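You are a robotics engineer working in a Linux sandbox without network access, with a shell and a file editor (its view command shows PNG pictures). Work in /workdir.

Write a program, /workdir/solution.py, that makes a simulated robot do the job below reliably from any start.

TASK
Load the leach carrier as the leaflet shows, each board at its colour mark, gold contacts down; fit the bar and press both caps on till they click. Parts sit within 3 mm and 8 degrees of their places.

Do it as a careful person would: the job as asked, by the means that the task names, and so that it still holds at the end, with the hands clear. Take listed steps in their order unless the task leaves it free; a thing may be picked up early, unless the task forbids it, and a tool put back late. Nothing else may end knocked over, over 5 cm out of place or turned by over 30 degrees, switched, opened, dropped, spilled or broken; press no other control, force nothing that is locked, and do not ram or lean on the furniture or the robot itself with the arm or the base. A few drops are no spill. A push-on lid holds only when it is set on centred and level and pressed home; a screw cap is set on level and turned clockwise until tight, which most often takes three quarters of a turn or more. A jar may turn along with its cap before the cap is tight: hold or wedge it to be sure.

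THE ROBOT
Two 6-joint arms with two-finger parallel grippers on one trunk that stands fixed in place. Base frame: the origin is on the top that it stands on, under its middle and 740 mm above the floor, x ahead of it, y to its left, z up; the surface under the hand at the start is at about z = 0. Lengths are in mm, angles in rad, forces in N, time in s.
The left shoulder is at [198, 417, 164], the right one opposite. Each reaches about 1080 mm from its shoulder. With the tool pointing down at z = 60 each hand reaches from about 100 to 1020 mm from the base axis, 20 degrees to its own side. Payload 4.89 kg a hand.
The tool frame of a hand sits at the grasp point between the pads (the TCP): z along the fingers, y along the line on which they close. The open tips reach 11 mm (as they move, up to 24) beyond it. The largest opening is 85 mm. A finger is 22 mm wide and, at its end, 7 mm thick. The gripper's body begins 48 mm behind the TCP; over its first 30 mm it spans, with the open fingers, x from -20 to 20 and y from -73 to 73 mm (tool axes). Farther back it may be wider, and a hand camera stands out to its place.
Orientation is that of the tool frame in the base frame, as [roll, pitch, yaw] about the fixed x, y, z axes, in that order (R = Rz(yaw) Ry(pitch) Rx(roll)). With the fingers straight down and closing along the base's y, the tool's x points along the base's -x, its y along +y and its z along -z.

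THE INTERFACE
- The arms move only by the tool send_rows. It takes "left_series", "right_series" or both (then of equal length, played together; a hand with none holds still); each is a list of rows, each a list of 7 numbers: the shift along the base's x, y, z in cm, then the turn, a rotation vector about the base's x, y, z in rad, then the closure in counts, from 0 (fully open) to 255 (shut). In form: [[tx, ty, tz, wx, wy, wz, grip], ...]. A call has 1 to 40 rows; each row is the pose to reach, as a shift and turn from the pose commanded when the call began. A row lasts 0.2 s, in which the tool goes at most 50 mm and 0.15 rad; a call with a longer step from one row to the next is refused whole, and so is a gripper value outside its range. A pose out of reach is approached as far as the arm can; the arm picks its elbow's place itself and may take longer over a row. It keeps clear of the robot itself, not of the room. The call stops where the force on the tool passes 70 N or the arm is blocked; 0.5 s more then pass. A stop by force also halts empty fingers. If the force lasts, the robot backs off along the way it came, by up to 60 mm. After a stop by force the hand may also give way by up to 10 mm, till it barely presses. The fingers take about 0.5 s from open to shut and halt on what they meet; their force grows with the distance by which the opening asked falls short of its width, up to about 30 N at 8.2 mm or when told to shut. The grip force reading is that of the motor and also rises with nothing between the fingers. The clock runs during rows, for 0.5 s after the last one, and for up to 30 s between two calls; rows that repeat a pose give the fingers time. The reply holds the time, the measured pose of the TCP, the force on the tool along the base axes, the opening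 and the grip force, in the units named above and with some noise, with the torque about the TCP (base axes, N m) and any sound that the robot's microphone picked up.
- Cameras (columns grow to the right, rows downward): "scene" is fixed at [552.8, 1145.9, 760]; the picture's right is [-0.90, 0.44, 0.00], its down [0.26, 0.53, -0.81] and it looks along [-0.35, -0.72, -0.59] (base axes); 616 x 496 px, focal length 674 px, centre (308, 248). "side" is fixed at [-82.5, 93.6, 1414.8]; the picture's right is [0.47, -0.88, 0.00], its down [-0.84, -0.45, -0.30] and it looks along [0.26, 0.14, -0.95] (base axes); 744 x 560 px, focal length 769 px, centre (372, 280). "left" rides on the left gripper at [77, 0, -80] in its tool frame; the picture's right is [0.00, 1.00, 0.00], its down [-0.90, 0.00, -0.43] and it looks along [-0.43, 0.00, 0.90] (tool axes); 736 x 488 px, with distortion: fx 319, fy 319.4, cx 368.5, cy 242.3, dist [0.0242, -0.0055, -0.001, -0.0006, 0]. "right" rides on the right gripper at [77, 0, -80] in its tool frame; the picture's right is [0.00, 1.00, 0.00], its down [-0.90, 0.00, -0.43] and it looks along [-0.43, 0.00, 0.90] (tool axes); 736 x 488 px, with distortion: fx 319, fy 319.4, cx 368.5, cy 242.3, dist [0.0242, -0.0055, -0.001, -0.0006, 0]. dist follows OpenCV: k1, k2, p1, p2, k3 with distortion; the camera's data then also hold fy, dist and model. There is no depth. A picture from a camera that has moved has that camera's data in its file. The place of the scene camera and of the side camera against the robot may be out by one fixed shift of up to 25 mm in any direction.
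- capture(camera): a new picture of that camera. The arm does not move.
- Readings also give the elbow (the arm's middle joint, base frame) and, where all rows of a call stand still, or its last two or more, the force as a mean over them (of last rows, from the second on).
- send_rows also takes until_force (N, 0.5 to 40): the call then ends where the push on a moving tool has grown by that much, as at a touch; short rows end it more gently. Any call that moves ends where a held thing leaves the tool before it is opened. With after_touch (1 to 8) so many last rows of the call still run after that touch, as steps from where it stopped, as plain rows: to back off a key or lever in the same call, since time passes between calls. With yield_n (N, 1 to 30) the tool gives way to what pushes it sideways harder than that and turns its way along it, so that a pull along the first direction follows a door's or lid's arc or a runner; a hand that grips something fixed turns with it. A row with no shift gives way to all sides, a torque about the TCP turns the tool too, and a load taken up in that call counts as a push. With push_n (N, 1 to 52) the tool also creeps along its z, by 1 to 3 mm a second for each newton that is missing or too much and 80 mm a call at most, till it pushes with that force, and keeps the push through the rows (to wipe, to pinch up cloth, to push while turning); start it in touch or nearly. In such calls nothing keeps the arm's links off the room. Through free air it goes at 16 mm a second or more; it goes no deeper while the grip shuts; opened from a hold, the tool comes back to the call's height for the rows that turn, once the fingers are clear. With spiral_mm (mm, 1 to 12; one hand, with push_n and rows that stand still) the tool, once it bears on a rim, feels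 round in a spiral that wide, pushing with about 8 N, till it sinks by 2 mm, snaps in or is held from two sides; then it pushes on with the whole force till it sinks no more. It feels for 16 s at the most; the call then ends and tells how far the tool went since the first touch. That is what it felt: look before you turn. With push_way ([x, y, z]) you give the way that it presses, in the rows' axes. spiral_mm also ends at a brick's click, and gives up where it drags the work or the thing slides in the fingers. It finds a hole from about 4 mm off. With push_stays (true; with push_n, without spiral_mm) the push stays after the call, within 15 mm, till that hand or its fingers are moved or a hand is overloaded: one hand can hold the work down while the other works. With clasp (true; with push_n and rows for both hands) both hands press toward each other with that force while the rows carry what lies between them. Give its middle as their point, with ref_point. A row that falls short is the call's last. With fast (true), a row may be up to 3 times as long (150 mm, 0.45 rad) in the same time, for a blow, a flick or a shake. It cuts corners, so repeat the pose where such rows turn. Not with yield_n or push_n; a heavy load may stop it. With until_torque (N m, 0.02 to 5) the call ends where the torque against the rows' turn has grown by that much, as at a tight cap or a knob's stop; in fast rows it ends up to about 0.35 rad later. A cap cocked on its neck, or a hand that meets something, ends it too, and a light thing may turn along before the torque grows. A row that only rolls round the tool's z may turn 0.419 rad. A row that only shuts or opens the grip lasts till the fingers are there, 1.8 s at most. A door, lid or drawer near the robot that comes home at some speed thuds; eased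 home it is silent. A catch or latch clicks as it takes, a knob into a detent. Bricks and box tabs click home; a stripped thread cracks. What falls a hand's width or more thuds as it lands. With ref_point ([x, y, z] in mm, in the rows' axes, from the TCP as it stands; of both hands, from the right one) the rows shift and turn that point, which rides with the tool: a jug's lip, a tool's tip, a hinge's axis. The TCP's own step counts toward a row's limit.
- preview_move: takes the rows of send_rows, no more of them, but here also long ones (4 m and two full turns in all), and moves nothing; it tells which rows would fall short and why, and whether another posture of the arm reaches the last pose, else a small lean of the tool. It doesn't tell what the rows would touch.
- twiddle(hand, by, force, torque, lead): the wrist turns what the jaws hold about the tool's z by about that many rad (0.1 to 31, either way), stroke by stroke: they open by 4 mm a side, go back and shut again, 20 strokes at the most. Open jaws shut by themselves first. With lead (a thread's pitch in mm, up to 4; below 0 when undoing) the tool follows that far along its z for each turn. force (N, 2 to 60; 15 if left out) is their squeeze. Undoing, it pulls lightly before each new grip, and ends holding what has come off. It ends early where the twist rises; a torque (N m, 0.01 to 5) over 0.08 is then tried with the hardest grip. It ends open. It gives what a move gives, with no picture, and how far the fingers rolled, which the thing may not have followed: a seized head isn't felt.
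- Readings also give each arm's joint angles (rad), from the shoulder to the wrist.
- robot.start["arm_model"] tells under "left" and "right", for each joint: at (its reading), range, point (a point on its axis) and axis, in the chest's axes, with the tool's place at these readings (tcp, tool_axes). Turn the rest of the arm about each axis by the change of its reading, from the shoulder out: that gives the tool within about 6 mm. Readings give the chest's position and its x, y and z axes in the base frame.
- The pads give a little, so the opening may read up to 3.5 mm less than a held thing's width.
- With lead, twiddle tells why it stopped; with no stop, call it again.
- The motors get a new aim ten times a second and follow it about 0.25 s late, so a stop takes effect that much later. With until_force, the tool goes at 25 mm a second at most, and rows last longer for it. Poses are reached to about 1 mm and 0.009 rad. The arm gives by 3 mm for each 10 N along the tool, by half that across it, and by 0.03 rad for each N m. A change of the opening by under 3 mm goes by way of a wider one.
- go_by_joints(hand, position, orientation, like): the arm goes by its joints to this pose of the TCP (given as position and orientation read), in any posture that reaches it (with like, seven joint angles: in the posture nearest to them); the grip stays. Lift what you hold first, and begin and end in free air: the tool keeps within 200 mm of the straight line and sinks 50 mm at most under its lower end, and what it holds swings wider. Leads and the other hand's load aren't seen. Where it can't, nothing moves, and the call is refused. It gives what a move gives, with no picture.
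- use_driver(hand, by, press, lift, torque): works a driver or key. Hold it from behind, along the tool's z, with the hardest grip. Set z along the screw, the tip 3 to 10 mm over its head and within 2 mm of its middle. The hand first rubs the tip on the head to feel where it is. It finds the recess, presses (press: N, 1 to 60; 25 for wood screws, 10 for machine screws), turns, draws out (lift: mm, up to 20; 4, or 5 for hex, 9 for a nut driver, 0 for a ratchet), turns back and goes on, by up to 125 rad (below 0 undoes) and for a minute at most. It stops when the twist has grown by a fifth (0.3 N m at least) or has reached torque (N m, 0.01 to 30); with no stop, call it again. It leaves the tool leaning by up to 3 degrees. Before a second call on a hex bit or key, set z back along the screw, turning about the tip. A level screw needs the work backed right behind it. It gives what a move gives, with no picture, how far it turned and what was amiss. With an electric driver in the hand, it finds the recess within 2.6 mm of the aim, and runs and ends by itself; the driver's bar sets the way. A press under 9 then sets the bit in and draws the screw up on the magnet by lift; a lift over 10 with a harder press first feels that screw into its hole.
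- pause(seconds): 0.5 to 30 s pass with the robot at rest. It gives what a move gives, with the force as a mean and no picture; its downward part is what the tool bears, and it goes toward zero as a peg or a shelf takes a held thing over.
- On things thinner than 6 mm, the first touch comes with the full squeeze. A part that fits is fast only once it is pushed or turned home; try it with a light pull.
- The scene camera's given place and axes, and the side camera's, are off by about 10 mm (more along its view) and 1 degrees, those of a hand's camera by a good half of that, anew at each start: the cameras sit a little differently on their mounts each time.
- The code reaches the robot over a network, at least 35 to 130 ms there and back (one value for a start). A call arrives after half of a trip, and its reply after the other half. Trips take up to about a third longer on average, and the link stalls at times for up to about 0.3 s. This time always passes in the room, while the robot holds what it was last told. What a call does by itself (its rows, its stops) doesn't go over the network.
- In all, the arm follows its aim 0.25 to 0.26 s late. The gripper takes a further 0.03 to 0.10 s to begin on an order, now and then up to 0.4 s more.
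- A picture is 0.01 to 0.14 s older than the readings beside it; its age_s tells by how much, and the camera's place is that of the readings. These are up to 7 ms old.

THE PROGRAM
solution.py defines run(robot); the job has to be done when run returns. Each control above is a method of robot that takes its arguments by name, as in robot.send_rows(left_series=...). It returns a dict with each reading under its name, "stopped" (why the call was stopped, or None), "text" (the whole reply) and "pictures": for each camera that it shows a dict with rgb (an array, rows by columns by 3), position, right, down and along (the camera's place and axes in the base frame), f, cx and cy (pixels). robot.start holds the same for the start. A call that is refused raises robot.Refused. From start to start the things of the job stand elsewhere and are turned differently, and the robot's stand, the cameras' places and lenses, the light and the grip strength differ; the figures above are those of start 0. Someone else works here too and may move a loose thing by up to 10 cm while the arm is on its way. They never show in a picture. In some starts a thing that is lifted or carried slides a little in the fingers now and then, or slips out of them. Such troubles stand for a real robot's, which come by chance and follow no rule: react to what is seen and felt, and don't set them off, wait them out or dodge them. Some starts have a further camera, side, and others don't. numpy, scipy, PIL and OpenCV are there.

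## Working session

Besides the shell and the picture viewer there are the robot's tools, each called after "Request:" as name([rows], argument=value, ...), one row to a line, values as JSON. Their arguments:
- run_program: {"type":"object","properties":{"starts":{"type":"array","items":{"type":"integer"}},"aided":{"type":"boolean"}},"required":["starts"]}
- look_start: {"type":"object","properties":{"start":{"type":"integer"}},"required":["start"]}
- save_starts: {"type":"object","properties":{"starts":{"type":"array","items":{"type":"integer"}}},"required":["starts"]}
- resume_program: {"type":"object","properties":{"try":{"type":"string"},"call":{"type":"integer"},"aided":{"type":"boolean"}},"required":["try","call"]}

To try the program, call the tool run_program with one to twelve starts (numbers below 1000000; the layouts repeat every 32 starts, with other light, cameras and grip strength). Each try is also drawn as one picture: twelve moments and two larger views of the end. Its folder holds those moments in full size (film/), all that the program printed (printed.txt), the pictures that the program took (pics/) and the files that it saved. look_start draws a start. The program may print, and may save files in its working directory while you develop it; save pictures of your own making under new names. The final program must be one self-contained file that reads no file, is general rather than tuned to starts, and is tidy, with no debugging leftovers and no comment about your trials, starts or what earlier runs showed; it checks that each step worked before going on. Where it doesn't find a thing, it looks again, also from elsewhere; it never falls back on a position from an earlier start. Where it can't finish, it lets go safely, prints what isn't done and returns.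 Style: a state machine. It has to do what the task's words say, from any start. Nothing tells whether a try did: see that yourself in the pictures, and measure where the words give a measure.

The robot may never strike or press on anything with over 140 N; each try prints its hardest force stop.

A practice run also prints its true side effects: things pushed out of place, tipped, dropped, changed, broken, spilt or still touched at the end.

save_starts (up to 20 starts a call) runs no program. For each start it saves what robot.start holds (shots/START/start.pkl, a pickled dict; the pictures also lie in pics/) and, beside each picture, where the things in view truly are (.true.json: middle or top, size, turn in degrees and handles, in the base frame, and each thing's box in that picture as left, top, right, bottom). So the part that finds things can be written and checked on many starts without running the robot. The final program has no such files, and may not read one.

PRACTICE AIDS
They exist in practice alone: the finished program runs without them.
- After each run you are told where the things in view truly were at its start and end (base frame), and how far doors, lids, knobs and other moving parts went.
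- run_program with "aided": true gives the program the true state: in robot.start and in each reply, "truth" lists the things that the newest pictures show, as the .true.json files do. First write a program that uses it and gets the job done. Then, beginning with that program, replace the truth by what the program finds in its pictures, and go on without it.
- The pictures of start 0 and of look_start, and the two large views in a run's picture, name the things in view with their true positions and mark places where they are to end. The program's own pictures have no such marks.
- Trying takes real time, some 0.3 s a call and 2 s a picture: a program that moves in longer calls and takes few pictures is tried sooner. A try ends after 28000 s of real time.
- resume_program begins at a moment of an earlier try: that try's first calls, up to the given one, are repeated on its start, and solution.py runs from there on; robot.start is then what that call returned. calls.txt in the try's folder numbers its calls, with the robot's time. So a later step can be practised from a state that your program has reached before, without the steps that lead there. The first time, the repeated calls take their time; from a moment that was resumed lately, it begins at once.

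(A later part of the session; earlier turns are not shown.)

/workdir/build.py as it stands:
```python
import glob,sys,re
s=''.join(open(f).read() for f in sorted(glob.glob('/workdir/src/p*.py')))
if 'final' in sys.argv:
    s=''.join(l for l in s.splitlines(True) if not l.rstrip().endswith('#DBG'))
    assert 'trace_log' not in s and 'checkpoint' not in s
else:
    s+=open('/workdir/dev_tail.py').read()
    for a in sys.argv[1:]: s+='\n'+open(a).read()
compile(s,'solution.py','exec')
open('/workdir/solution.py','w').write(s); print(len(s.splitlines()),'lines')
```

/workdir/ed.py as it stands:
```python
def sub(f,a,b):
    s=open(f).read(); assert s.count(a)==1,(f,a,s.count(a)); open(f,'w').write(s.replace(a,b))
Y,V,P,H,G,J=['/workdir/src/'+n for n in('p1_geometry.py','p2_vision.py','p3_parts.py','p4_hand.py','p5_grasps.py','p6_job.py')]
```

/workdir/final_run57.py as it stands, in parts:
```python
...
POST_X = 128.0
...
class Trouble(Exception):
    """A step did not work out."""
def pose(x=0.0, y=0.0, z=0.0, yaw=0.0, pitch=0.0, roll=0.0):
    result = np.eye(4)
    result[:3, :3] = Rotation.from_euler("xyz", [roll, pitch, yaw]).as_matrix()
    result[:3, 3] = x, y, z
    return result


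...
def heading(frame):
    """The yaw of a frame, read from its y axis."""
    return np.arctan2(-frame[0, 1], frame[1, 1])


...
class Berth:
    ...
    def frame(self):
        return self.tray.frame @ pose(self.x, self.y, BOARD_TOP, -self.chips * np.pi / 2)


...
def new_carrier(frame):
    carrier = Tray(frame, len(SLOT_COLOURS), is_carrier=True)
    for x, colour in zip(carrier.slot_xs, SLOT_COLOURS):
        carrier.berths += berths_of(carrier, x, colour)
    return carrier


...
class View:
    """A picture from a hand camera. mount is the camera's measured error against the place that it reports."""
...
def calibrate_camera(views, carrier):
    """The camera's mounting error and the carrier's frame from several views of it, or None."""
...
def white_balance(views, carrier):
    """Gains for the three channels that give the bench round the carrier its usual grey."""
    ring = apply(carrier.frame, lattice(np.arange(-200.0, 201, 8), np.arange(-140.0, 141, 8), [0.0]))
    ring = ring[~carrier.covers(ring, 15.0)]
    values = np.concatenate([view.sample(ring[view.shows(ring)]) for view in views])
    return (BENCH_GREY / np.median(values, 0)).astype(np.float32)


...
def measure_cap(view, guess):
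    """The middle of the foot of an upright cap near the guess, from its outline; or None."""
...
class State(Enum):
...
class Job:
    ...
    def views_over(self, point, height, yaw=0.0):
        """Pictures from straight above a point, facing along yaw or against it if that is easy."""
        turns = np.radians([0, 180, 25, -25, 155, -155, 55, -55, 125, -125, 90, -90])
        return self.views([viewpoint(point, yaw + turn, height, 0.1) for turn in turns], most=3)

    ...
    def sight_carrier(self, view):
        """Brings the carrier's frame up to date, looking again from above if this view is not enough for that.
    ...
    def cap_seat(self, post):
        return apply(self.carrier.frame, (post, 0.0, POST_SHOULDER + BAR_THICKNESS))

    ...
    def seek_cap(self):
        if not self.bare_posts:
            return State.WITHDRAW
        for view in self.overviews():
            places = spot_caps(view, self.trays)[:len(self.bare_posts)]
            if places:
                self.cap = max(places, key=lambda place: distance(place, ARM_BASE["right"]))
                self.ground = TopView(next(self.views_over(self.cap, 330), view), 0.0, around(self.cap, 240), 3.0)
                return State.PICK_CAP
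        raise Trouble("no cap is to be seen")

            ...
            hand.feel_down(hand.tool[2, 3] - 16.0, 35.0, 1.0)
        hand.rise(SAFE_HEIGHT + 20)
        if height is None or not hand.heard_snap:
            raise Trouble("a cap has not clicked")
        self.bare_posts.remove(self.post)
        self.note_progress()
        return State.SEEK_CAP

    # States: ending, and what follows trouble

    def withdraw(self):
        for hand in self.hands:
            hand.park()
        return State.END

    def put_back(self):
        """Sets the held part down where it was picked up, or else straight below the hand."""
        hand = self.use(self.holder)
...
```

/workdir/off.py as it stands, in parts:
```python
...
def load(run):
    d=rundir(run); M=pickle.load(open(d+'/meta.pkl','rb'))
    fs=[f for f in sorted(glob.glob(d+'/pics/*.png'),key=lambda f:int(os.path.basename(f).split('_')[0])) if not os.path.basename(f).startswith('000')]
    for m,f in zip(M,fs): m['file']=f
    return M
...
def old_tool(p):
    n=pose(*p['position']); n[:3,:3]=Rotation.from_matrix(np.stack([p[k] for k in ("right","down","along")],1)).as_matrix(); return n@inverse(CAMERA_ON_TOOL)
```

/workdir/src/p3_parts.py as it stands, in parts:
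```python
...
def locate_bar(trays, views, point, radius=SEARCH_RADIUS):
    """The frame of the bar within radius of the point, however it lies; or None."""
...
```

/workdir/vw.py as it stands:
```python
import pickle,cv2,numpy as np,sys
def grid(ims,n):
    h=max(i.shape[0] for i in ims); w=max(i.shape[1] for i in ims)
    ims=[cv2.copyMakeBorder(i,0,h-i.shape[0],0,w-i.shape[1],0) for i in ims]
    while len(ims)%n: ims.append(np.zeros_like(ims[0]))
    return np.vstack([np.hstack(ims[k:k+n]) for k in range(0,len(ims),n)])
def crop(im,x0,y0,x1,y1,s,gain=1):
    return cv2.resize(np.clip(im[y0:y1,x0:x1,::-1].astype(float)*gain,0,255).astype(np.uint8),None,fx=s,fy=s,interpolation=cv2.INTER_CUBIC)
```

View /workdir/v/a.png

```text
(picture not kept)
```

```bash
cd /workdir; sed -n 1665,1932p solution.py
```

```text
        pointing = (frame @ inverse(held))[:3, 2]
        if pointing[2] < 0 and pointing[1] * giver.handedness < 0:
            yield frame


def cap_grasps(foot, lean, yaw=0.0):
    """Tool poses that lean this much and hold an upright cap with its foot at this point."""
    tips = foot + (0, 0, 3.0 + 11.0 * abs(np.sin(lean)))
    return [tool_pose(*tips, yaw + k * np.pi / 6, lean) @ pose(z=-tip_reach(2 * CAP_RADIUS)) for k in range(12)]


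# ---------------------------------------------------------------------------------------------
# The state machine

class State(Enum):
    SURVEY = auto()
    CALIBRATE = auto()
    READ_MARKS = auto()
    READ_RACKS = auto()
    CHOOSE_BOARD = auto()
    PICK_BOARD = auto()
    INSERT_BOARD = auto()
    CHECK_BOARD = auto()
    RESEAT_BOARD = auto()
    INSPECT_CARRIER = auto()
    FIND_STRAY = auto()
    PINCH_STRAY = auto()
    FORK_STRAY = auto()
    RIGHT_STRAY = auto()
    LAY_STRAY = auto()
    DRAG_STRAY = auto()
    LIFT_STRAY = auto()
    INSPECT_STRAY = auto()
    PASS_STRAY = auto()
    SEEK_BAR = auto()
    FIND_BAR = auto()
    PICK_BAR = auto()
    LIFT_BAR = auto()
    PASS_BAR = auto()
    FIT_BAR = auto()
    CHECK_BAR = auto()
    SEEK_CAP = auto()
    PICK_CAP = auto()
    FIT_CAP = auto()
    PRESS_CAP = auto()
    SET_DOWN = auto()
    WITHDRAW = auto()
    GIVE_UP = auto()
    END = auto()


# The state in which to try again with a part that is still held after trouble.
RETRY = {State.INSERT_BOARD: State.INSERT_BOARD, State.LAY_STRAY: State.LAY_STRAY,
         State.INSPECT_STRAY: State.INSPECT_STRAY, State.PASS_STRAY: State.INSPECT_STRAY,
         State.PASS_BAR: State.PASS_BAR, State.FIT_BAR: State.FIT_BAR, State.FIT_CAP: State.FIT_CAP}
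# After every third failure in these states the part is set down and taken afresh.
REGRIP = (State.PASS_STRAY, State.PASS_BAR, State.FIT_BAR, State.FIT_CAP)
MOST_VISITS = 24


class Job:
    """What is known of the bench, and one method for each state, which gives the next state.

    Every board is either in a filled berth or among the strays; one in the fingers is a stray too.
    """

    def __init__(self, robot):
        self.hands = [Hand(robot, "left"), Hand(robot, "right")]
        self.hand = self.hands[0]
        self.carrier = new_carrier(np.eye(4))
        self.racks, self.strays = [], []
        self.bare_posts = [-POST_X, POST_X]
        self.visits = Counter()     # states entered since the last part was put in its place
        self.tried = []             # tool poses at which a part has been tried since then
        self.dragged = []           # places from which a board has been dragged since then
        self.transfer = None        # the way of the board at hand
        self.stray = None           # that board, once it has left its berth
        self.held = None            # the pose of the held part in the tool's frame
        self.height = None          # how far the board just let go stands above its seat
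        self.evidence = 0.0         # how clearly the marks show that the carrier's x points to its red end
        self.ground = None          # the bench round a stray board or a cap, seen from above
        self.bar = None             # the frame at which the bar was last known to be
        self.cap = None             # the rough place of the cap that is next
        self.post = None            # the post that it goes on
        self.lean = None            # how the tool leans while it holds that cap

    @property
    def trays(self):
        return [self.carrier, *self.racks]

    @property
    def obstacles(self):
        """What is known to be in the way of a stray board."""
        return self.trays if self.bar is None else [*self.trays, LooseBar(self.bar)]

    @property
    def holder(self):
        return next((hand for hand in self.hands if hand.holding), None)

    @property
    def loading(self):
        return not all(berth.filled for berth in self.carrier.berths)

    @property
    def partner(self):
        """The hand that is not at work."""
        return next(hand for hand in self.hands if hand is not self.hand)

    def boards(self, colour):
        return [berth for rack in self.racks for berth in rack.berths if berth.filled and berth.colour == colour]

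    def gaps(self, colour):
        return [berth for berth in self.carrier.berths if not berth.filled and berth.colour == colour]

    def undone(self):
        steps = [f"{len(self.gaps(colour))} {colour} board(s)" for colour in LOADING_ORDER if self.gaps(colour)]
        if not self.carrier.bar_fitted:
            steps.append("the bar")
        if self.bare_posts:
            steps.append(f"{len(self.bare_posts)} cap(s)")
        return steps

    def note_progress(self):
        self.visits.clear()
        self.tried.clear()
        self.dragged.clear()

    # Choosing hands and poses

    def use(self, hand):
        """Puts this hand to work and the other out of its way."""
        self.hand = hand
        self.partner.park()
        return hand

    def easiest(self, tools, hands=None, cost=lambda tool: 0.0):
        """The easiest of these tool poses that a hand can reach; that hand is put to work."""
        options = [(hand.effort(tool) + cost(tool) + 1.5 * (hand is not self.hand), hand, tool)
                   for hand in hands or self.hands for tool in tools if hand.strain(tool) < TOO_STRAINED]
        for _, hand, tool in sorted(options, key=itemgetter(0))[:12]:
            if self.use(hand).route(tool):
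                return tool
        raise Trouble("no hand reaches a part")

    def repeats(self, tool):
        """How often the fingers have been tried at about this place and this way round."""
        tips = apply(tool, FINGERTIPS)
        return sum(distance(tips, apply(other, FINGERTIPS)) < 10 and abs(tool[:3, 1] @ other[:3, 1]) > 0.8
                   for other in self.tried)

    def approach_stray(self, tools, gap):
        """Brings a hand above the best of these tool poses at the stray board, and gives that pose."""
        def cost(tool):
            crowding = 1 - self.clear_share(apply(tool, FINGER_PRINTS))
            return distance(apply(tool, FINGERTIPS), self.stray.centre) / 10 + 20 * crowding + 6 * self.repeats(tool)
        tool = self.easiest(tools, cost=cost)
        self.tried.append(tool)
        self.hand.travel(raised(tool, HOVER), gap)
        return tool

    def plan(self, source, targets, grasps):
        """The easiest transfer that a hand can really make; that hand is put to work."""
        rankings = [rank_transfers(hand, source, targets, grasps) for hand in self.hands]
        for ranking in sorted(filter(None, rankings), key=lambda r: r[0][0] + 1.5 * (r[0][1].hand is not self.hand)):
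            hand, verdicts = self.use(ranking[0][1].hand), {}
            for _, transfer in ranking:
                for place in (transfer.source, transfer.target):
                    key = place, transfer.grasp.tobytes()
                    if key not in verdicts and len(verdicts) < 30:
                        verdicts[key] = bool(hand.route(raised(place.frame @ transfer.grasp, -2.0)))
                    if not verdicts.get(key):
                        break
                else:
                    return transfer
        raise Trouble(f"no hand can bring a {source.colour} board to the carrier")

    # Looking about

    def views(self, poses, hands=None, most=4):
        """Pictures from the easiest of these tool poses, by the hand at work first."""
        for hand in hands or sorted(self.hands, key=lambda h: h is not self.hand):
            costs = [hand.effort(tool) + 0.15 * k for k, tool in enumerate(poses)]
            for k in np.argsort(costs)[:most]:
                if costs[k] < TOO_STRAINED and self.use(hand).try_travel(poses[k], FULL_GAP):
                    yield hand.look()

    def overviews(self):
        """Pictures of the whole bench, each from another place."""
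        yield from self.views([PARK["left"]], self.hands[:1])
        for spot, yaw in (((330, 300, 0), -1.0), ((330, -60, 0), 0.8), ((300, 120, 0), 0.0)):
            poses = [viewpoint(spot, yaw + turn, 520, 0.2) for turn in (0, 0.5, -0.5)]
            yield from itertools.islice(self.views(poses), 1)

    def views_over(self, point, height, yaw=0.0):
        """Pictures from straight above a point, facing along yaw or against it if that is easy."""
        turns = np.radians([0, 180, 25, -25, 155, -155, 55, -55, 125, -125, 90, -90])
        return self.views([viewpoint(point, yaw + turn, height, 0.1) for turn in turns], most=3)

    def views_around(self, point, yaw):
        """One picture from above a point and one from either side of the line that runs along yaw."""
        views = list(itertools.islice(self.views_over(point, 230, yaw), 1))
        for side in (1, -1):
            poses = [viewpoint(point, yaw + side * np.pi / 2 + turn, 215, 0.42) for turn in (0, 0.4, -0.4, 0.8, -0.8)]
            views += itertools.islice(self.views(poses), 1)
        return views

    def search(self, last, places, locate):
        """The frame of a part that was last at this frame, looked for at these places and then round the
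        first of them; or None. locate gives it, or None, from the views of one place."""
        yaw, searched = np.arctan2(last[1, 0], last[0, 0]), []
        places = [*places, *places[0] + 130.0 * circle(5)]
        while places:
            place = np.array([*places.pop(0)[:2], TRAY_TOP])
            if all(distance(place, other) > 50 for other in searched):
                searched.append(place)
                views = self.views_around(place, yaw)
                frame = locate(views, place) if views else None
                if frame is None:
                    continue
                if any(distance(frame[:3, 3], other) <= 50 for other in searched):
                    self.ground = TopView(views[0], 0.0, around(place, 220), 3.0)
                    return frame
                places.insert(0, frame[:3, 3])
                yaw = np.arctan2(frame[1, 0], frame[0, 0])
        for tray in self.trays:
            self.relocate(tray)
        return None

    def relocate(self, tray):
        """Looks for a tray round its last place, and tells whether it was found."""
        others = [other for other in self.trays if other is not tray]
        for view in self.views_over(tray.centre, 290 if tray.is_carrier else 230, heading(tray.frame) + np.pi / 2):
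            if tray.is_carrier:
                rough = spot_carrier(view, tray, tray.centre, 120)
                frame = None if rough is None else fit_carrier(view, tray, rough, 8.0)
            else:
                frame = spot_rack(view, tray, tray.centre, 120, others)
            if frame is not None:
                tray.frame = frame
                return True
        return False

    def sight_bar(self):
        """Notes where the bar lies if an overview shows it, and tells whether one does."""
        for view in self.overviews():
            frame = spot_bar(view, self.trays)
            if frame is not None:
                self.bar = frame
                return True
        return False

    def sight_carrier(self, view):
        """Brings the carrier's frame up to date, looking again from above if this view is not enough for that.
        Tells whether the hand at work can go on from this view."""
        hand, before = self.hand, self.carrier.frame
        frame = fit_carrier(view, self.carrier, before)
        if frame is not None:
            self.carrier.frame = frame
            return True
        if not self.relocate(self.carrier):
            raise Trouble("the carrier is lost from sight")
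        ends = [(-POST_X, 0.0, 0.0), (POST_X, 0.0, 0.0)]
        moved = np.abs(apply(before, ends) - apply(self.carrier.frame, ends)).max()
        return moved < 3.0 and self.use(hand).try_travel(view.tool)

    # States: finding the carrier and the boards

    def survey(self):
```

```bash
cd /workdir; sed -n 1060,1145p solution.py; sed -n 1932,1975p solution.py; awk '/^class View/,/^class TopView/' solution.py | head -60; cat off.py; cat runs/058_start226/pics/672_left.json | head -c 900; grep -l "has not clicked" runs/*/printed.txt runs/*/log.txt
```

```text
    rims = Edges.join([(BAR_HOLE_RADIUS * circle(32) + (x, 0, BAR_THICKNESS), circle(32), "slot")
                       for x in (-POST_X, POST_X)])
    for reach in (2.0, 1.2):
        trace = Trace(view, frame, rims, reach)
        frame = fit_flat(trace, frame, 0.4)
    return frame if abs(np.linalg.norm(span) - 2 * POST_X) < 4 and trace.support(frame, "slot")[1] > 0.5 else None


def bar_outline(spacing):
    """Points along the edges of the bar's blocks, each with the normals of the two faces that meet there."""
    rows = []
    for (middle, half), axis in itertools.product(BAR_BLOCKS, range(3)):
        along, first, second = np.roll(np.eye(3), -axis, 0)
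        count = round(2 * half[axis] / spacing)
        for share, a, b in itertools.product((np.arange(count) + 0.5) / max(count, 1) * 2 - 1, (-1, 1), (-1, 1)):
            rows.append((middle + half * (share * along + a * first + b * second), a * first, b * second))
    return np.array(rows).transpose(1, 0, 2)


class Sketch:
    """A view redrawn on one level as lines of each direction, and as the places that are as grey as the bar."""
    LEVEL = 20.0
    WAYS = 16

    def __init__(self, view, area):
        self.top = top = TopView(view, self.LEVEL, area, 1.0)
        level = top.against_bench(top.rgb.max(2))
        self.grey = cv2.blur(((chroma(top.rgb) < 5 + 0.2 * top.rgb.max(2)) & (level > -0.9) & (level < 0.4)
                              & (top.warmth() < 0.5)).astype(np.float32), (3, 3))
        slopes = np.gradient(cv2.GaussianBlur(level, (0, 0), 0.6))
        strength = np.hypot(*slopes)
        self.direction = np.arctan2(slopes[0], -slopes[1])
        self.edges = np.tanh(strength / 0.05) * top.valid * (strength > 0.6 * cv2.dilate(strength, np.ones((3, 3))))
        lines = [self.edges * np.cos(self.direction - way * np.pi / self.WAYS) ** 12 for way in range(self.WAYS)]
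        self.lines = [np.dstack([cv2.GaussianBlur(cv2.dilate(layer, np.ones((reach, reach))), (0, 0), blur)
                                 for layer in lines]) for reach, blur in ((5, 2.0), (3, 1.0), (1, 0.6))]

    def first_guesses(self, point, radius, random, count=6000):
        """Poses of the bar that each lay one of its plate's long edges along a straight line near the point."""
        top = self.top
        doubled = [cv2.GaussianBlur(self.edges * turn(2 * self.direction), (0, 0), 5.0) for turn in (np.sin, np.cos)]
        weights = self.edges * np.hypot(*doubled) * cv2.dilate(self.grey, np.ones((7, 7))) * top.near(point, radius)
        weights = weights.ravel() + 1e-12
        cells = np.unravel_index(random.choice(len(weights), count, p=weights / weights.sum()), top.valid.shape)
        rolls = random.choice([0.0, -1.76, 1.76], count) + 0.15 * random.normal(size=count)
        angles = np.c_[rolls, np.zeros(count), np.arctan2(*doubled)[cells] / 2]
        spots = np.c_[random.uniform(-140, 140, count), random.choice([-1, 1], count) * BAR_HALF_WIDTH,
                      np.full(count, BAR_THICKNESS)]
        offsets = Rotation.from_euler("xyz", angles).apply(spots)
        levels = BAR_HALF_WIDTH * (np.abs(rolls) > 1) + random.choice([0.0, 0.0, TRAY_TOP, BOARD_TOP], count)
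        rays = top.points[cells] - top.eye
        shares = (levels + offsets[:, 2] - top.eye[2]) / rays[:, 2]
        return np.c_[top.eye + rays * shares[:, None] - offsets, angles]

    def match(self, places, axes, outline, fineness):
        """For each pose of the bar, how well the view shows the edges that face it."""
        points, first, second = (part @ axes.transpose(0, 2, 1) for part in outline)
        points = points + places[:, None]
        rays, cells = self.top.eye - points, self.top.cells(points)
        shown = (np.maximum(np.sum(rays * first, 2), np.sum(rays * second, 2)) > 0) & self.top.valid[cells]
        along = self.top.places(points + np.cross(first, second)) - self.top.places(points)
        ways = np.round(np.arctan2(along[..., 1], along[..., 0]) * self.WAYS / np.pi).astype(int) % self.WAYS
        merit = self.lines[fineness][(*cells, ways)] + self.grey[self.top.cells(points - 3.0 * (first + second))] - 1
        return np.mean(merit * shown, 1) / 0.75


def locate_bar(trays, views, point, radius=SEARCH_RADIUS):
    """The frame of the bar within radius of the point, however it lies; or None."""
    random, outlines = np.random.default_rng(0), [bar_outline(spacing) for spacing in (24.0, 12.0, 6.0)]
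    plate_halves = [(outlines[0][0, :, 2] <= BAR_THICKNESS) & (side * outlines[0][0, :, 0] > 0) for side in (-1, 1)]
    sketches = [Sketch(view, around(point, radius + 160)) for view in views]

    def judge(poses, fineness):
        axes = Rotation.from_euler("xyz", poses[:, 3:]).as_matrix()
        merit = np.mean([sketch.match(poses[:, :3], axes, outlines[fineness], fineness) for sketch in sketches], 0)
        points = poses[:, None, :3] + outlines[0][0] @ axes.transpose(0, 2, 1)
        sunk = np.max(ground_level(points, trays) - points[..., 2], 1)
        clearance = points[..., 2] - highest_support(points, trays)
        afloat = np.max([clearance[:, half].min(1) for half in plate_halves], 0)
        return merit - 0.03 * (np.clip(sunk - 0.5, 0, None) + np.clip(afloat - 0.5, 0, 8))

    seeds = [sketch.first_guesses(point, radius + 60, random) for sketch in sketches]
    best = evolve(np.concatenate(seeds), judge, (6.0, 6.0, 4.0, 0.15, 0.03, 0.025))
    return pose(*best[:3], *best[:2:-1]) if judge(best[None], 1)[0] > 0.44 else None


    def survey(self):
        for view in self.overviews():
            frame = spot_carrier(view, self.carrier, BENCH_MIDDLE, 230)
            if frame is not None:
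                self.carrier.frame = frame
                return State.CALIBRATE
        raise Trouble("the carrier is nowhere to be seen")

    def calibrate(self):
        carrier, self.evidence = self.carrier, 0.0
        for hand in sorted(self.hands, key=lambda h: h is not self.hand):
            views = []
            for quarter, (aside, height, lean) in enumerate(2 * [(100, 300, 0.15), (0, 175, 0.6)]):
                yaw = heading(carrier.frame) + quarter * np.pi / 2
                poses = [viewpoint(apply(carrier.frame @ pose(yaw=quarter * np.pi / 2), (0, share * aside, TRAY_TOP)),
                                   yaw + turn, height + more, lean + leaning)
                         for share in (1, 0)
                         for more, leaning in ((0, 0), (20, 0.25), (50, -0.3)) for turn in (0, 0.3, -0.3)]
                views += itertools.islice(self.views(poses, [hand]), 1)
            result = calibrate_camera(views, carrier)
            if result is None:
                raise Trouble(f"the {hand.name} camera could not be calibrated")
            hand.mount, carrier.frame = result
            hand.gains = hand.gains * white_balance(views, carrier)
            self.evidence += sum(mark_evidence(view, carrier) for view in views)
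        return State.READ_MARKS

    def read_marks(self):
        """Tells the carrier's red end from its green one, by the marks on one of its long sides."""
        carrier = self.carrier
        for side in (1, -1):
            poses = [viewpoint(apply(carrier.frame, (0.0, side * TRAY_HALF_WIDTH, 9.0)),
                               heading(carrier.frame) - side * np.pi / 2 + turn, height, lean)
                     for turn in (0, 0.5, -0.5, 0.9, -0.9, 1.2, -1.2) for height, lean in ((200, 0.6), (260, 0.75))]
            views = self.views(poses, most=3)
            while abs(self.evidence) < 0.5 and (view := next(views, None)):
                if self.sight_carrier(view):
                    self.evidence += mark_evidence(view, carrier)
        if abs(self.evidence) < 0.5:
            raise Trouble("the carrier's colour marks cannot be read")
        if self.evidence < 0:
            carrier.frame = carrier.frame @ HALF_TURN
        return State.READ_RACKS

class View:
    """A picture from a hand camera. mount is the camera's measured error against the place that it reports."""

    def __init__(self, picture, tool, gap, mount=None, gains=1.0):
        self.lens, self.tool, self.gap = picture, tool, gap
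        self.rgb = np.asarray(picture["rgb"], np.float32) * gains
        self.grey = self.rgb[..., :2].mean(2)
        axes = Rotation.from_matrix(np.stack([picture[k] for k in ("right", "down", "along")], 1))
        self.reported = twist([*axes.as_rotvec(), *picture["position"]])
        self.margin = 10.0 if mount is None else 3.0
        self.remount(np.zeros(6) if mount is None else mount)

    def remount(self, mount):
        self.frame = self.reported @ twist(mount)
        self.eye = self.frame[:3, 3]

    def project(self, points):
        local = (np.asarray(points, float) - self.eye) @ self.frame[:3, :3]
        depth = np.maximum(local[..., 2], 1e-3)
        x, y = np.clip(local[..., 0] / depth, -2, 2), np.clip(local[..., 1] / depth, -2, 2)
        k1, k2, p1, p2, k3 = self.lens.get("dist", np.zeros(5))
        r2 = x * x + y * y
        gain = 1 + r2 * (k1 + r2 * (k2 + r2 * k3))
        x, y = x * gain + 2 * p1 * x * y + p2 * (r2 + 2 * x * x), y * gain + p1 * (r2 + 2 * y * y) + 2 * p2 * x * y
        return np.stack([self.lens["cx"] + self.lens["f"] * x,
                         self.lens["cy"] + self.lens.get("fy", self.lens["f"]) * y], -1)

    def shows(self, points, border=6.0):
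        """Which points fall within the picture and are not behind the gripper."""
        to_tool = inverse(self.tool)
        eye, local = apply(to_tool, self.eye), apply(to_tool, points)
        tip, half, m = tip_reach(self.gap), self.gap / 2, self.margin
        pixels, size = self.project(points), np.array(self.grey.shape[::-1])
        seen = np.all((pixels > border) & (pixels < size - 1 - border), -1)
        for x in (13.0, 0.0, -13.0):
            share = (eye[0] - x) / np.maximum(eye[0] - local[..., 0], 1e-3)
            y = np.abs(eye[1] + share * (local[..., 1] - eye[1]))
            z = eye[2] + share * (local[..., 2] - eye[2])
            finger = (z < tip + m) & (y > half - m) & (y < half + 14 + m)
            linkage = (z < tip - 34 + m) & (y < half + 55 + m) & (y > half - 25 - m)
            seen &= (share > 1) | ~(finger | linkage | (z < -44 + m))
        return seen

    def sample(self, points, image=None):
        return read_pixels(self.rgb if image is None else image, self.project(points))


def read_pixels(image, pixels):
    """The image's values at an array of pixel places (n x 2 or n x m x 2)."""
    grid = pixels.astype(np.float32).reshape(pixels.shape[0], -1, 2)
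    values = cv2.remap(image, grid, None, cv2.INTER_CUBIC, borderMode=cv2.BORDER_REPLICATE)
    return values.reshape(pixels.shape[:-1] + image.shape[2:])


def chroma(rgb):
    return np.ptp(rgb, axis=-1)


def colour_masks(rgb, least_saturation=0.42):
    """For each colour of the job, which of these values have it."""
import glob,pickle,json,time,sys,os,re
from PIL import Image
def trace_log(*a): print('   ',*a)
for f in sorted(glob.glob('/workdir/src/p*.py')): exec(compile(open(f).read(),f,'exec'))
from vw import grid,crop
np.set_printoptions(precision=3,suppress=True,linewidth=170,legacy='1.25')
def rundir(run):
    run=str(run).split(":"); return glob.glob(f"/workdir/runs/{int(run[0]):03d}_start{run[1] if len(run)>1 else chr(42)}")[0]
def load(run):
    d=rundir(run); M=pickle.load(open(d+'/meta.pkl','rb'))
    fs=[f for f in sorted(glob.glob(d+'/pics/*.png'),key=lambda f:int(os.path.basename(f).split('_')[0])) if not os.path.basename(f).startswith('000')]
    for m,f in zip(M,fs): m['file']=f
    return M
def view_of(m,mount='own'):
    p=dict(m['pic']); p['rgb']=np.array(Image.open(m['file']).convert('RGB'))
    return View(p,m['tool'] if 'tool' in m else old_tool(p),m['gap'],m['mount'] if isinstance(mount,str) else mount,m.get('gains',1.0))
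import io
class _U(pickle.Unpickler):
    def persistent_load(s,k): return {'robot':lambda:None,'cls':lambda:globals()[k[1]],'state':lambda:State[k[1]] if k[1] in State.__members__ else None,'pic':lambda:None}[k[0]]()
def job_at(run,call=None):
    ck=pickle.load(open(rundir(run)+'/ck.pkl','rb')); k=max(c for c in ck if call is None or c<=call)
    return _U(io.BytesIO(ck[k])).load()[0]

def old_tool(p):
    n=pose(*p['position']); n[:3,:3]=Rotation.from_matrix(np.stack([p[k] for k in ("right","down","along")],1)).as_matrix(); return n@inverse(CAMERA_ON_TOOL)
{"position": [316.8, 148.4, 248.2], "right": [1.0, 0.005, 0.004], "down": [0.0047, -0.9954, 0.0955], "along": [0.0044, -0.0955, -0.9954], "f": 319.0, "cx": 368.5, "cy": 242.3, "fy": 319.4, "dist": [0.0242, -0.0055, -0.001, -0.0006, 0], "model": "radial", "age_s": 0.041}
```

```bash
cd /workdir; export OMP_NUM_THREADS=1 OPENBLAS_NUM_THREADS=1; ls runs/058_start226/pics/*.png | head -16 | tr '\n' ' '; grep -n "^def ground_level" -A32 solution.py; grep -n "^def evolve" -A22 solution.py; grep -n "^class Tray" -A62 solution.py; grep -n "^def colour_masks" -A14 solution.py; grep -n "SEARCH_RADIUS =" solution.py
```

```text
runs/058_start226/pics/000_left.png runs/058_start226/pics/000_right.png runs/058_start226/pics/000_scene.png runs/058_start226/pics/000_side.png runs/058_start226/pics/006_left.png runs/058_start226/pics/009_left.png runs/058_start226/pics/013_left.png runs/058_start226/pics/016_left.png runs/058_start226/pics/021_left.png runs/058_start226/pics/028_right.png runs/058_start226/pics/032_right.png runs/058_start226/pics/035_right.png runs/058_start226/pics/039_right.png runs/058_start226/pics/046_left.png runs/058_start226/pics/050_left.png runs/058_start226/pics/055_left.png 265:def ground_level(points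, trays):
266-    return TRAY_TOP * np.any([tray.covers(points) for tray in trays], 0)
267-
268-
269-def highest_support(points, trays):
270-    """The highest level that something near each point offers to a thing that lies across the trays."""
271-    level = ground_level(points, trays)
272-    for tray in trays:
273-        local = apply(inverse(tray.frame), points)[..., None, :2]
274-        boxes = np.reshape(tray.blocks(), (-1, 2, 3))
275-        near = np.all((local > boxes[:, 0, :2] - 10) & (local < boxes[:, 1, :2] + 10), -1)
276-        level = np.maximum(level, np.max(near * boxes[:, 1, 2], -1, initial=0.0))
277-    return level
278-
279-
280-def obstructed(points, trays):
281-    """Whether any of these points lies in the bench, in a tray or in what stands on one."""
282-    for tray in trays:
283-        local = apply(inverse(tray.frame), points)
284-        if any(np.all((local > low) & (local < high), 1).any() for low, high in tray.blocks()):
285-            return True
286-    return bool(np.any(points[:, 2] < ground_level(points, trays)))
287-
288-
289-def fingers_fit(tool, gap, trays):
290-    """Whether there is room for both fingers at this opening, with nothing in the way between them."""
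291-    points = []
292-    for up in (1, 4, 8, 14, 20, 30, 42):
293-        half = gap / 2 + min(7 + 1.2 * up, 10 + 0.45 * up)
294-        points.append(lattice(np.linspace(-11, 11, 8), np.linspace(-half, half, 2 + int(half)), [tip_reach(gap) - up]))
295-    return not obstructed(apply(tool, np.concatenate(points)), trays)
296-
297-
941:def evolve(poses, judge, steps):
942-    """The best pose (place, roll, pitch and yaw) that comes of weeding these out and varying them by
943-    ever smaller steps. judge gives the merits of poses at one of three degrees of fineness."""
944-    random, finenesses = np.random.default_rng(0), [0] * 8 + [1] * 10 + [2] * 6
945-    for spread, fineness, kept in zip(np.geomspace(1.0, 0.04, 24), finenesses, np.geomspace(200, 20, 24)):
946-        poses = poses[np.argsort(-judge(poses, fineness))[:int(kept)]]
947-        poses = np.r_[poses, np.repeat(poses, 8, 0) + spread * random.normal(size=(8 * len(poses), 6)) * steps]
948-    return poses[np.argmax(judge(poses, 2))]
949-
950-
951-def locate_board(colour, trays, wary, views, point, radius=SEARCH_RADIUS):
952-    """The frame of a board that stands, leans or lies within radius of the point, taking its higher
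953-    long edge for its top; or None. If wary, its colour in front of another board counts for little."""
954-    length, random = BOARD_LENGTH[colour], np.random.default_rng(0)
955-    height = BOARD_HEIGHT - (0.0 if colour == "yellow" else CONTACTS_HEIGHT)
956-    silhouettes = [Silhouette(view, colour, trays, around(point, radius + 90), wary) for view in views]
957-
958-    def judge(poses, fineness):
959-        axes, density = Rotation.from_euler("xyz", poses[:, 3:]).as_matrix(), 3 * 2 ** fineness
960-        xs, zs = ((np.arange(n) + 0.5) / n - 0.5 for n in (round(density * length / height), density))
961-        points = poses[:, None, :3] + lattice(length * xs, [0.0], height * zs) @ axes.transpose(0, 2, 1)
962-        clearance = points[..., 2] - ground_level(points, trays)
963-        weight, size = np.sum([s.match(points, axes[:, :, 1]) for s in silhouettes], 0)
200:class Tray:
201-    frame: np.ndarray
202-    slots: int
203-    is_carrier: bool = False
204-    berths: list = field(default_factory=list)
205-    bar_fitted: bool = False
206-
207-    @property
208-    def pitch(self):
209-        return CARRIER_PITCH if self.is_carrier else RACK_PITCH
210-
211-    @property
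212-    def slot_xs(self):
213-        return (np.arange(self.slots) - (self.slots - 1) / 2) * self.pitch
214-
215-    @property
216-    def half_length(self):
217-        return CARRIER_HALF_LENGTH if self.is_carrier else self.slots * RACK_PITCH / 2
218-
219-    @property
220-    def centre(self):
221-        return self.frame[:3, 3]
222-
223-    def covers(self, points, margin=0.0):
224-        local = np.abs(apply(inverse(self.frame), points))
225-        return (local[..., 0] < self.half_length + margin) & (local[..., 1] < TRAY_HALF_WIDTH + margin)
226-
227-    def blocks(self, lean=0.0):
228-        """What stands on the tray, as boxes (lowest corner, highest corner) in its frame."""
229-        boxes = [((b.x - 2 - lean, b.y - b.length / 2 - 1, TRAY_TOP),
230-                  (b.x + 2 + lean, b.y + b.length / 2 + 1, BOARD_TOP)) for b in self.berths if b.filled]
231-        if self.is_carrier:
232-            boxes += [((x - 12, -12, TRAY_TOP), (x + 12, 12, PIN_TOP + 6)) for x in (-POST_X, POST_X)]
233-        if self.bar_fitted:
234-            boxes += [((-145, -17, POST_SHOULDER), (145, 17, POST_SHOULDER + BAR_THICKNESS)),
235-                      ((-57, -8, POST_SHOULDER), (57, 8, POST_SHOULDER + HANDLE_TOP))]
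236-        return boxes
237-
238-    def in_sight(self, eye, points):
239-        """Which points nothing on the tray hides from the eye, all in the tray's frame."""
240-        clear = np.ones(len(points), bool)
241-        rays = eye - points
242-        rays[np.abs(rays) < 1e-6] = 1e-6
243-        for low, high in self.blocks(lean=2.0):
244-            a, b = (np.array(low) - points) / rays, (np.array(high) - points) / rays
245-            enter, leave = np.minimum(a, b).max(1), np.maximum(a, b).min(1)
246-            clear &= (enter > leave) | (leave <= 0)
247-        return clear
248-
249-    def hides(self, eye, point):
250-        return not self.in_sight(apply(inverse(self.frame), eye), apply(inverse(self.frame), [point]))[0]
251-
252-
253-@dataclass
254-class LooseBar:
255-    """The bar on the bench. It is in the fingers' way like a tray, but offers no floor."""
256-    frame: np.ndarray
257-
258-    def covers(self, points):
259-        return np.zeros(np.shape(points)[:-1], bool)
260-
261-    def blocks(self):
262-        return [(middle - half - (3, 3, 0), middle + half + (3, 3, 0)) for middle, half in BAR_BLOCKS]
371:def colour_masks(rgb, least_saturation=0.42):
372-    """For each colour of the job, which of these values have it."""
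373-    hsv = cv2.cvtColor(np.clip(rgb, 0, 255).astype(np.float32).reshape(-1, 1, 3), cv2.COLOR_RGB2HSV)
374-    hue, saturation, value = (hsv[..., k].reshape(rgb.shape[:-1]) for k in range(3))
375-    vivid = (saturation > least_saturation) & (saturation * value > np.minimum(14, 50 * least_saturation))
376-    return {"yellow": vivid & (hue > 34) & (hue < 62) & (saturation > 0.55),
377-            "green": vivid & (hue > 85) & (hue < 175),
378-            "blue": vivid & (hue > 210) & (hue < 265),
379-            "red": vivid & ((hue > 340) | (hue < 22)) & (saturation > 0.27),
380-            "orange": vivid & (hue > 6) & (hue < 32) & (saturation > 0.55)}
381-
382-
383-@dataclass
384-class Edges:
385-    """Points on a thing's level edges, with normals toward the brighter side and a kind each."""
895:SEARCH_RADIUS = 110.0
```

```bash
cd /workdir; export OMP_NUM_THREADS=1 OPENBLAS_NUM_THREADS=1; cp -r src src_old58; mkdir -p keep; cp -r runs/058_start226/pics keep/226; cat > t41.py <<'E'
from off import *
D='/workdir/keep/226/'
def V(k,mount=None,gains=1.0,gap=85.0,cam='left'):
    p=json.load(open(D+f'{k:03d}_{cam}.json')); p['rgb']=np.array(Image.open(D+f'{k:03d}_{cam}.png').convert('RGB'))
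    return View(p,old_tool(p),gap,mount,gains)
car=new_carrier(pose(317,129,0,np.radians(-90)))
if not os.path.exists('keep/c226.pkl'):
    vs=[V(k) for k in (9,13,16,21)]
    mount,car.frame=calibrate_camera(vs,car); gains=white_balance(vs,car)
    pickle.dump((mount,car.frame,gains),open('keep/c226.pkl','wb'))
mount,car.frame,gains=pickle.load(open('keep/c226.pkl','rb'))
for b in car.berths: b.filled=True
print(car.frame[:3,3])
for ks in ((672,675,680),(720,723,728),(732,736,740)):
    vs=[V(k,mount,gains) for k in ks]
    v=vs[0]; place=v.eye+v.frame[:3,2]*(17-v.eye[2])/v.frame[2,2]
    t=time.time(); f=locate_bar([car],vs,place)
    print(ks,place,None if f is None else (f[:3,3],Rotation.from_matrix(f[:3,:3]).as_euler('xyz')),round(time.time()-t,1))
E
python3 t41.py; grep -n "DBG" src/p3_parts.py
```

```text
    spot 1.62 [321.1 133.8] -85.5
    spot 1.7 [312.5 127.5] -90.0
    spot 1.47 [314.2 117.9] -81.0
    spot 1.71 [321.5 130.5] -90.0
    calibrated 4 4 [-0.0006, -0.001, -0.0082, 3.403, 2.7869, 2.2129] [317.64 128.79] -89.76 [0.44, 0.19, 0.39, 0.18]
[317.642 128.791   0.   ]
    fallen bar [317.6  61.9  51.5] [ 0.   6.4 90.4] [0.51 0.44 0.29]
(672, 675, 680) [321.006 123.294  17.   ] (array([317.646,  61.949,  51.465]), array([0.   , 0.112, 1.579])) 7.2
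    fallen bar [317.4  62.1  51.7] [  0.8  -6.1 -89.7] [0.56 0.49 0.3 ]
(720, 723, 728) [361.255   1.335  17.   ] (array([317.363,  62.082,  51.664]), array([ 0.015, -0.106, -1.565])) 6.5
    fallen bar [317.5  63.   51.4] [-0.2  6.3 90.4] [0.56 0.49 0.31]
(732, 736, 740) [314.922  63.886  17.   ] (array([317.547,  62.988,  51.42 ]), array([-0.003,  0.11 ,  1.578])) 6.4
50:    trace_log("top edge", share, np.round(ends, 1))  #DBG
60:    trace_log("top end", end)  #DBG
79:    trace_log("seated", berth.x, berth.y, round(abs(across) / height, 2), round(level, 1), round(level / max(tilted, 1), 2))  #DBG
92:    trace_log("towed?", seen.sum(), np.round(misfits, 1))  #DBG
103:            trace_log("mismatch", x, shares)  #DBG
117:        trace_log("rack?", round(score, 2), np.round(frame[:2, 3]))  #DBG
154:    trace_log("lines", round(score, 2), np.round(frame[:2, 3], 1), round(np.degrees(heading(frame)), 1))  #DBG
171:    trace_log("rack slots", xs, [round(trace_top_edge(view, b.frame, 133, 3)[0] or -1, 2) for b in longer.berths])  #DBG
189:    trace_log("face", {c[0]: round(float(v.mean()), 1) for c, v in values.items()}, round(evenness, 2))  #DBG
233:    trace_log("profile", " ".join("%2d" % (100 * p) for p in profile[max(last - 48, 0):last + 40:4]))  #DBG
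325:    trace_log("stray", np.round(best[:3], 1), np.round(np.degrees(best[3:]), 1), round(weight, 2), round(size, 2))  #DBG
352:    trace_log("outline", round(judge(best[None], 0)[0], 2), np.round(best[:3], 1), np.round(np.degrees(best[3:]), 1))  #DBG
364:    trace_log("gold", np.round(gold, 2))  #DBG
391:                trace_log("holes", np.round(guess[:2, 3]), round(np.degrees(heading(guess))), round(depth[a], 2), round(depth[b], 2), round(score, 2))  #DBG
405:        trace_log("hole match", round(match, 2), np.round(centres[-1], 1))  #DBG
415:    trace_log("bar", np.round(frame[:2, 3], 2), round(np.degrees(heading(frame)), 2), round(np.linalg.norm(span), 1), trace.support(frame, "slot"), round(np.median(trace.errors(frame)), 2))  #DBG
494:    trace_log("fallen bar", np.round(best[:3], 1), np.round(np.degrees(best[3:]), 1), np.round([judge(best[None], k)[0] for k in range(3)], 2))  #DBG
510:            trace_log("cap?", np.round(place), round(size, 2), round(bare[ring].mean(), 2), round(bright[top.near(place, 10)].mean(), 2))  #DBG
533:    trace_log("cap", np.round(place, 2), round(size, 2))  #DBG
```

```bash
cd /workdir; python3 - <<'E'
from ed import *
sub(J,"    PRESS_CAP = auto()\n","    PRESS_CAP = auto()\n    INSPECT_CAPS = auto()\n")
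sub(J,"""        if not self.bare_posts:
            return State.WITHDRAW
""","""        if not self.bare_posts:
            return State.INSPECT_CAPS
""")
sub(J,"""    # States: ending, and what follows trouble
""",'''    def inspect_caps(self):
        """Looks whether both caps have stayed on; a post that shows none in any picture is bare again."""
        carrier, unseen = self.carrier, [-POST_X, POST_X]
        for view in self.views_over(carrier.centre, 290, heading(carrier.frame) + np.pi / 2):
            self.sight_carrier(view)
            unseen = [post for post in unseen if measure_cap(view, self.cap_seat(post)) is None]
            if not unseen:
                return State.WITHDRAW
        self.bare_posts = unseen
        raise Trouble("a cap has not stayed on its post")

    # States: ending, and what follows trouble
''')
E
python3 build.py final; python3 -c "import solution"; awk 'length>120' solution.py | wc -l; diff final_run57.py solution.py
```

```text
2621 lines
0
1709a1710
>     INSPECT_CAPS = auto()
2479c2480
<             return State.WITHDRAW
---
>             return State.INSPECT_CAPS
2546a2548,2558
> 
>     def inspect_caps(self):
>         """Looks whether both caps have stayed on; a post that shows none in any picture is bare again."""
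>         carrier, unseen = self.carrier, [-POST_X, POST_X]
>         for view in self.views_over(carrier.centre, 290, heading(carrier.frame) + np.pi / 2):
>             self.sight_carrier(view)
>             unseen = [post for post in unseen if measure_cap(view, self.cap_seat(post)) is None]
>             if not unseen:
>                 return State.WITHDRAW
>         self.bare_posts = unseen
>         raise Trouble("a cap has not stayed on its post")
```

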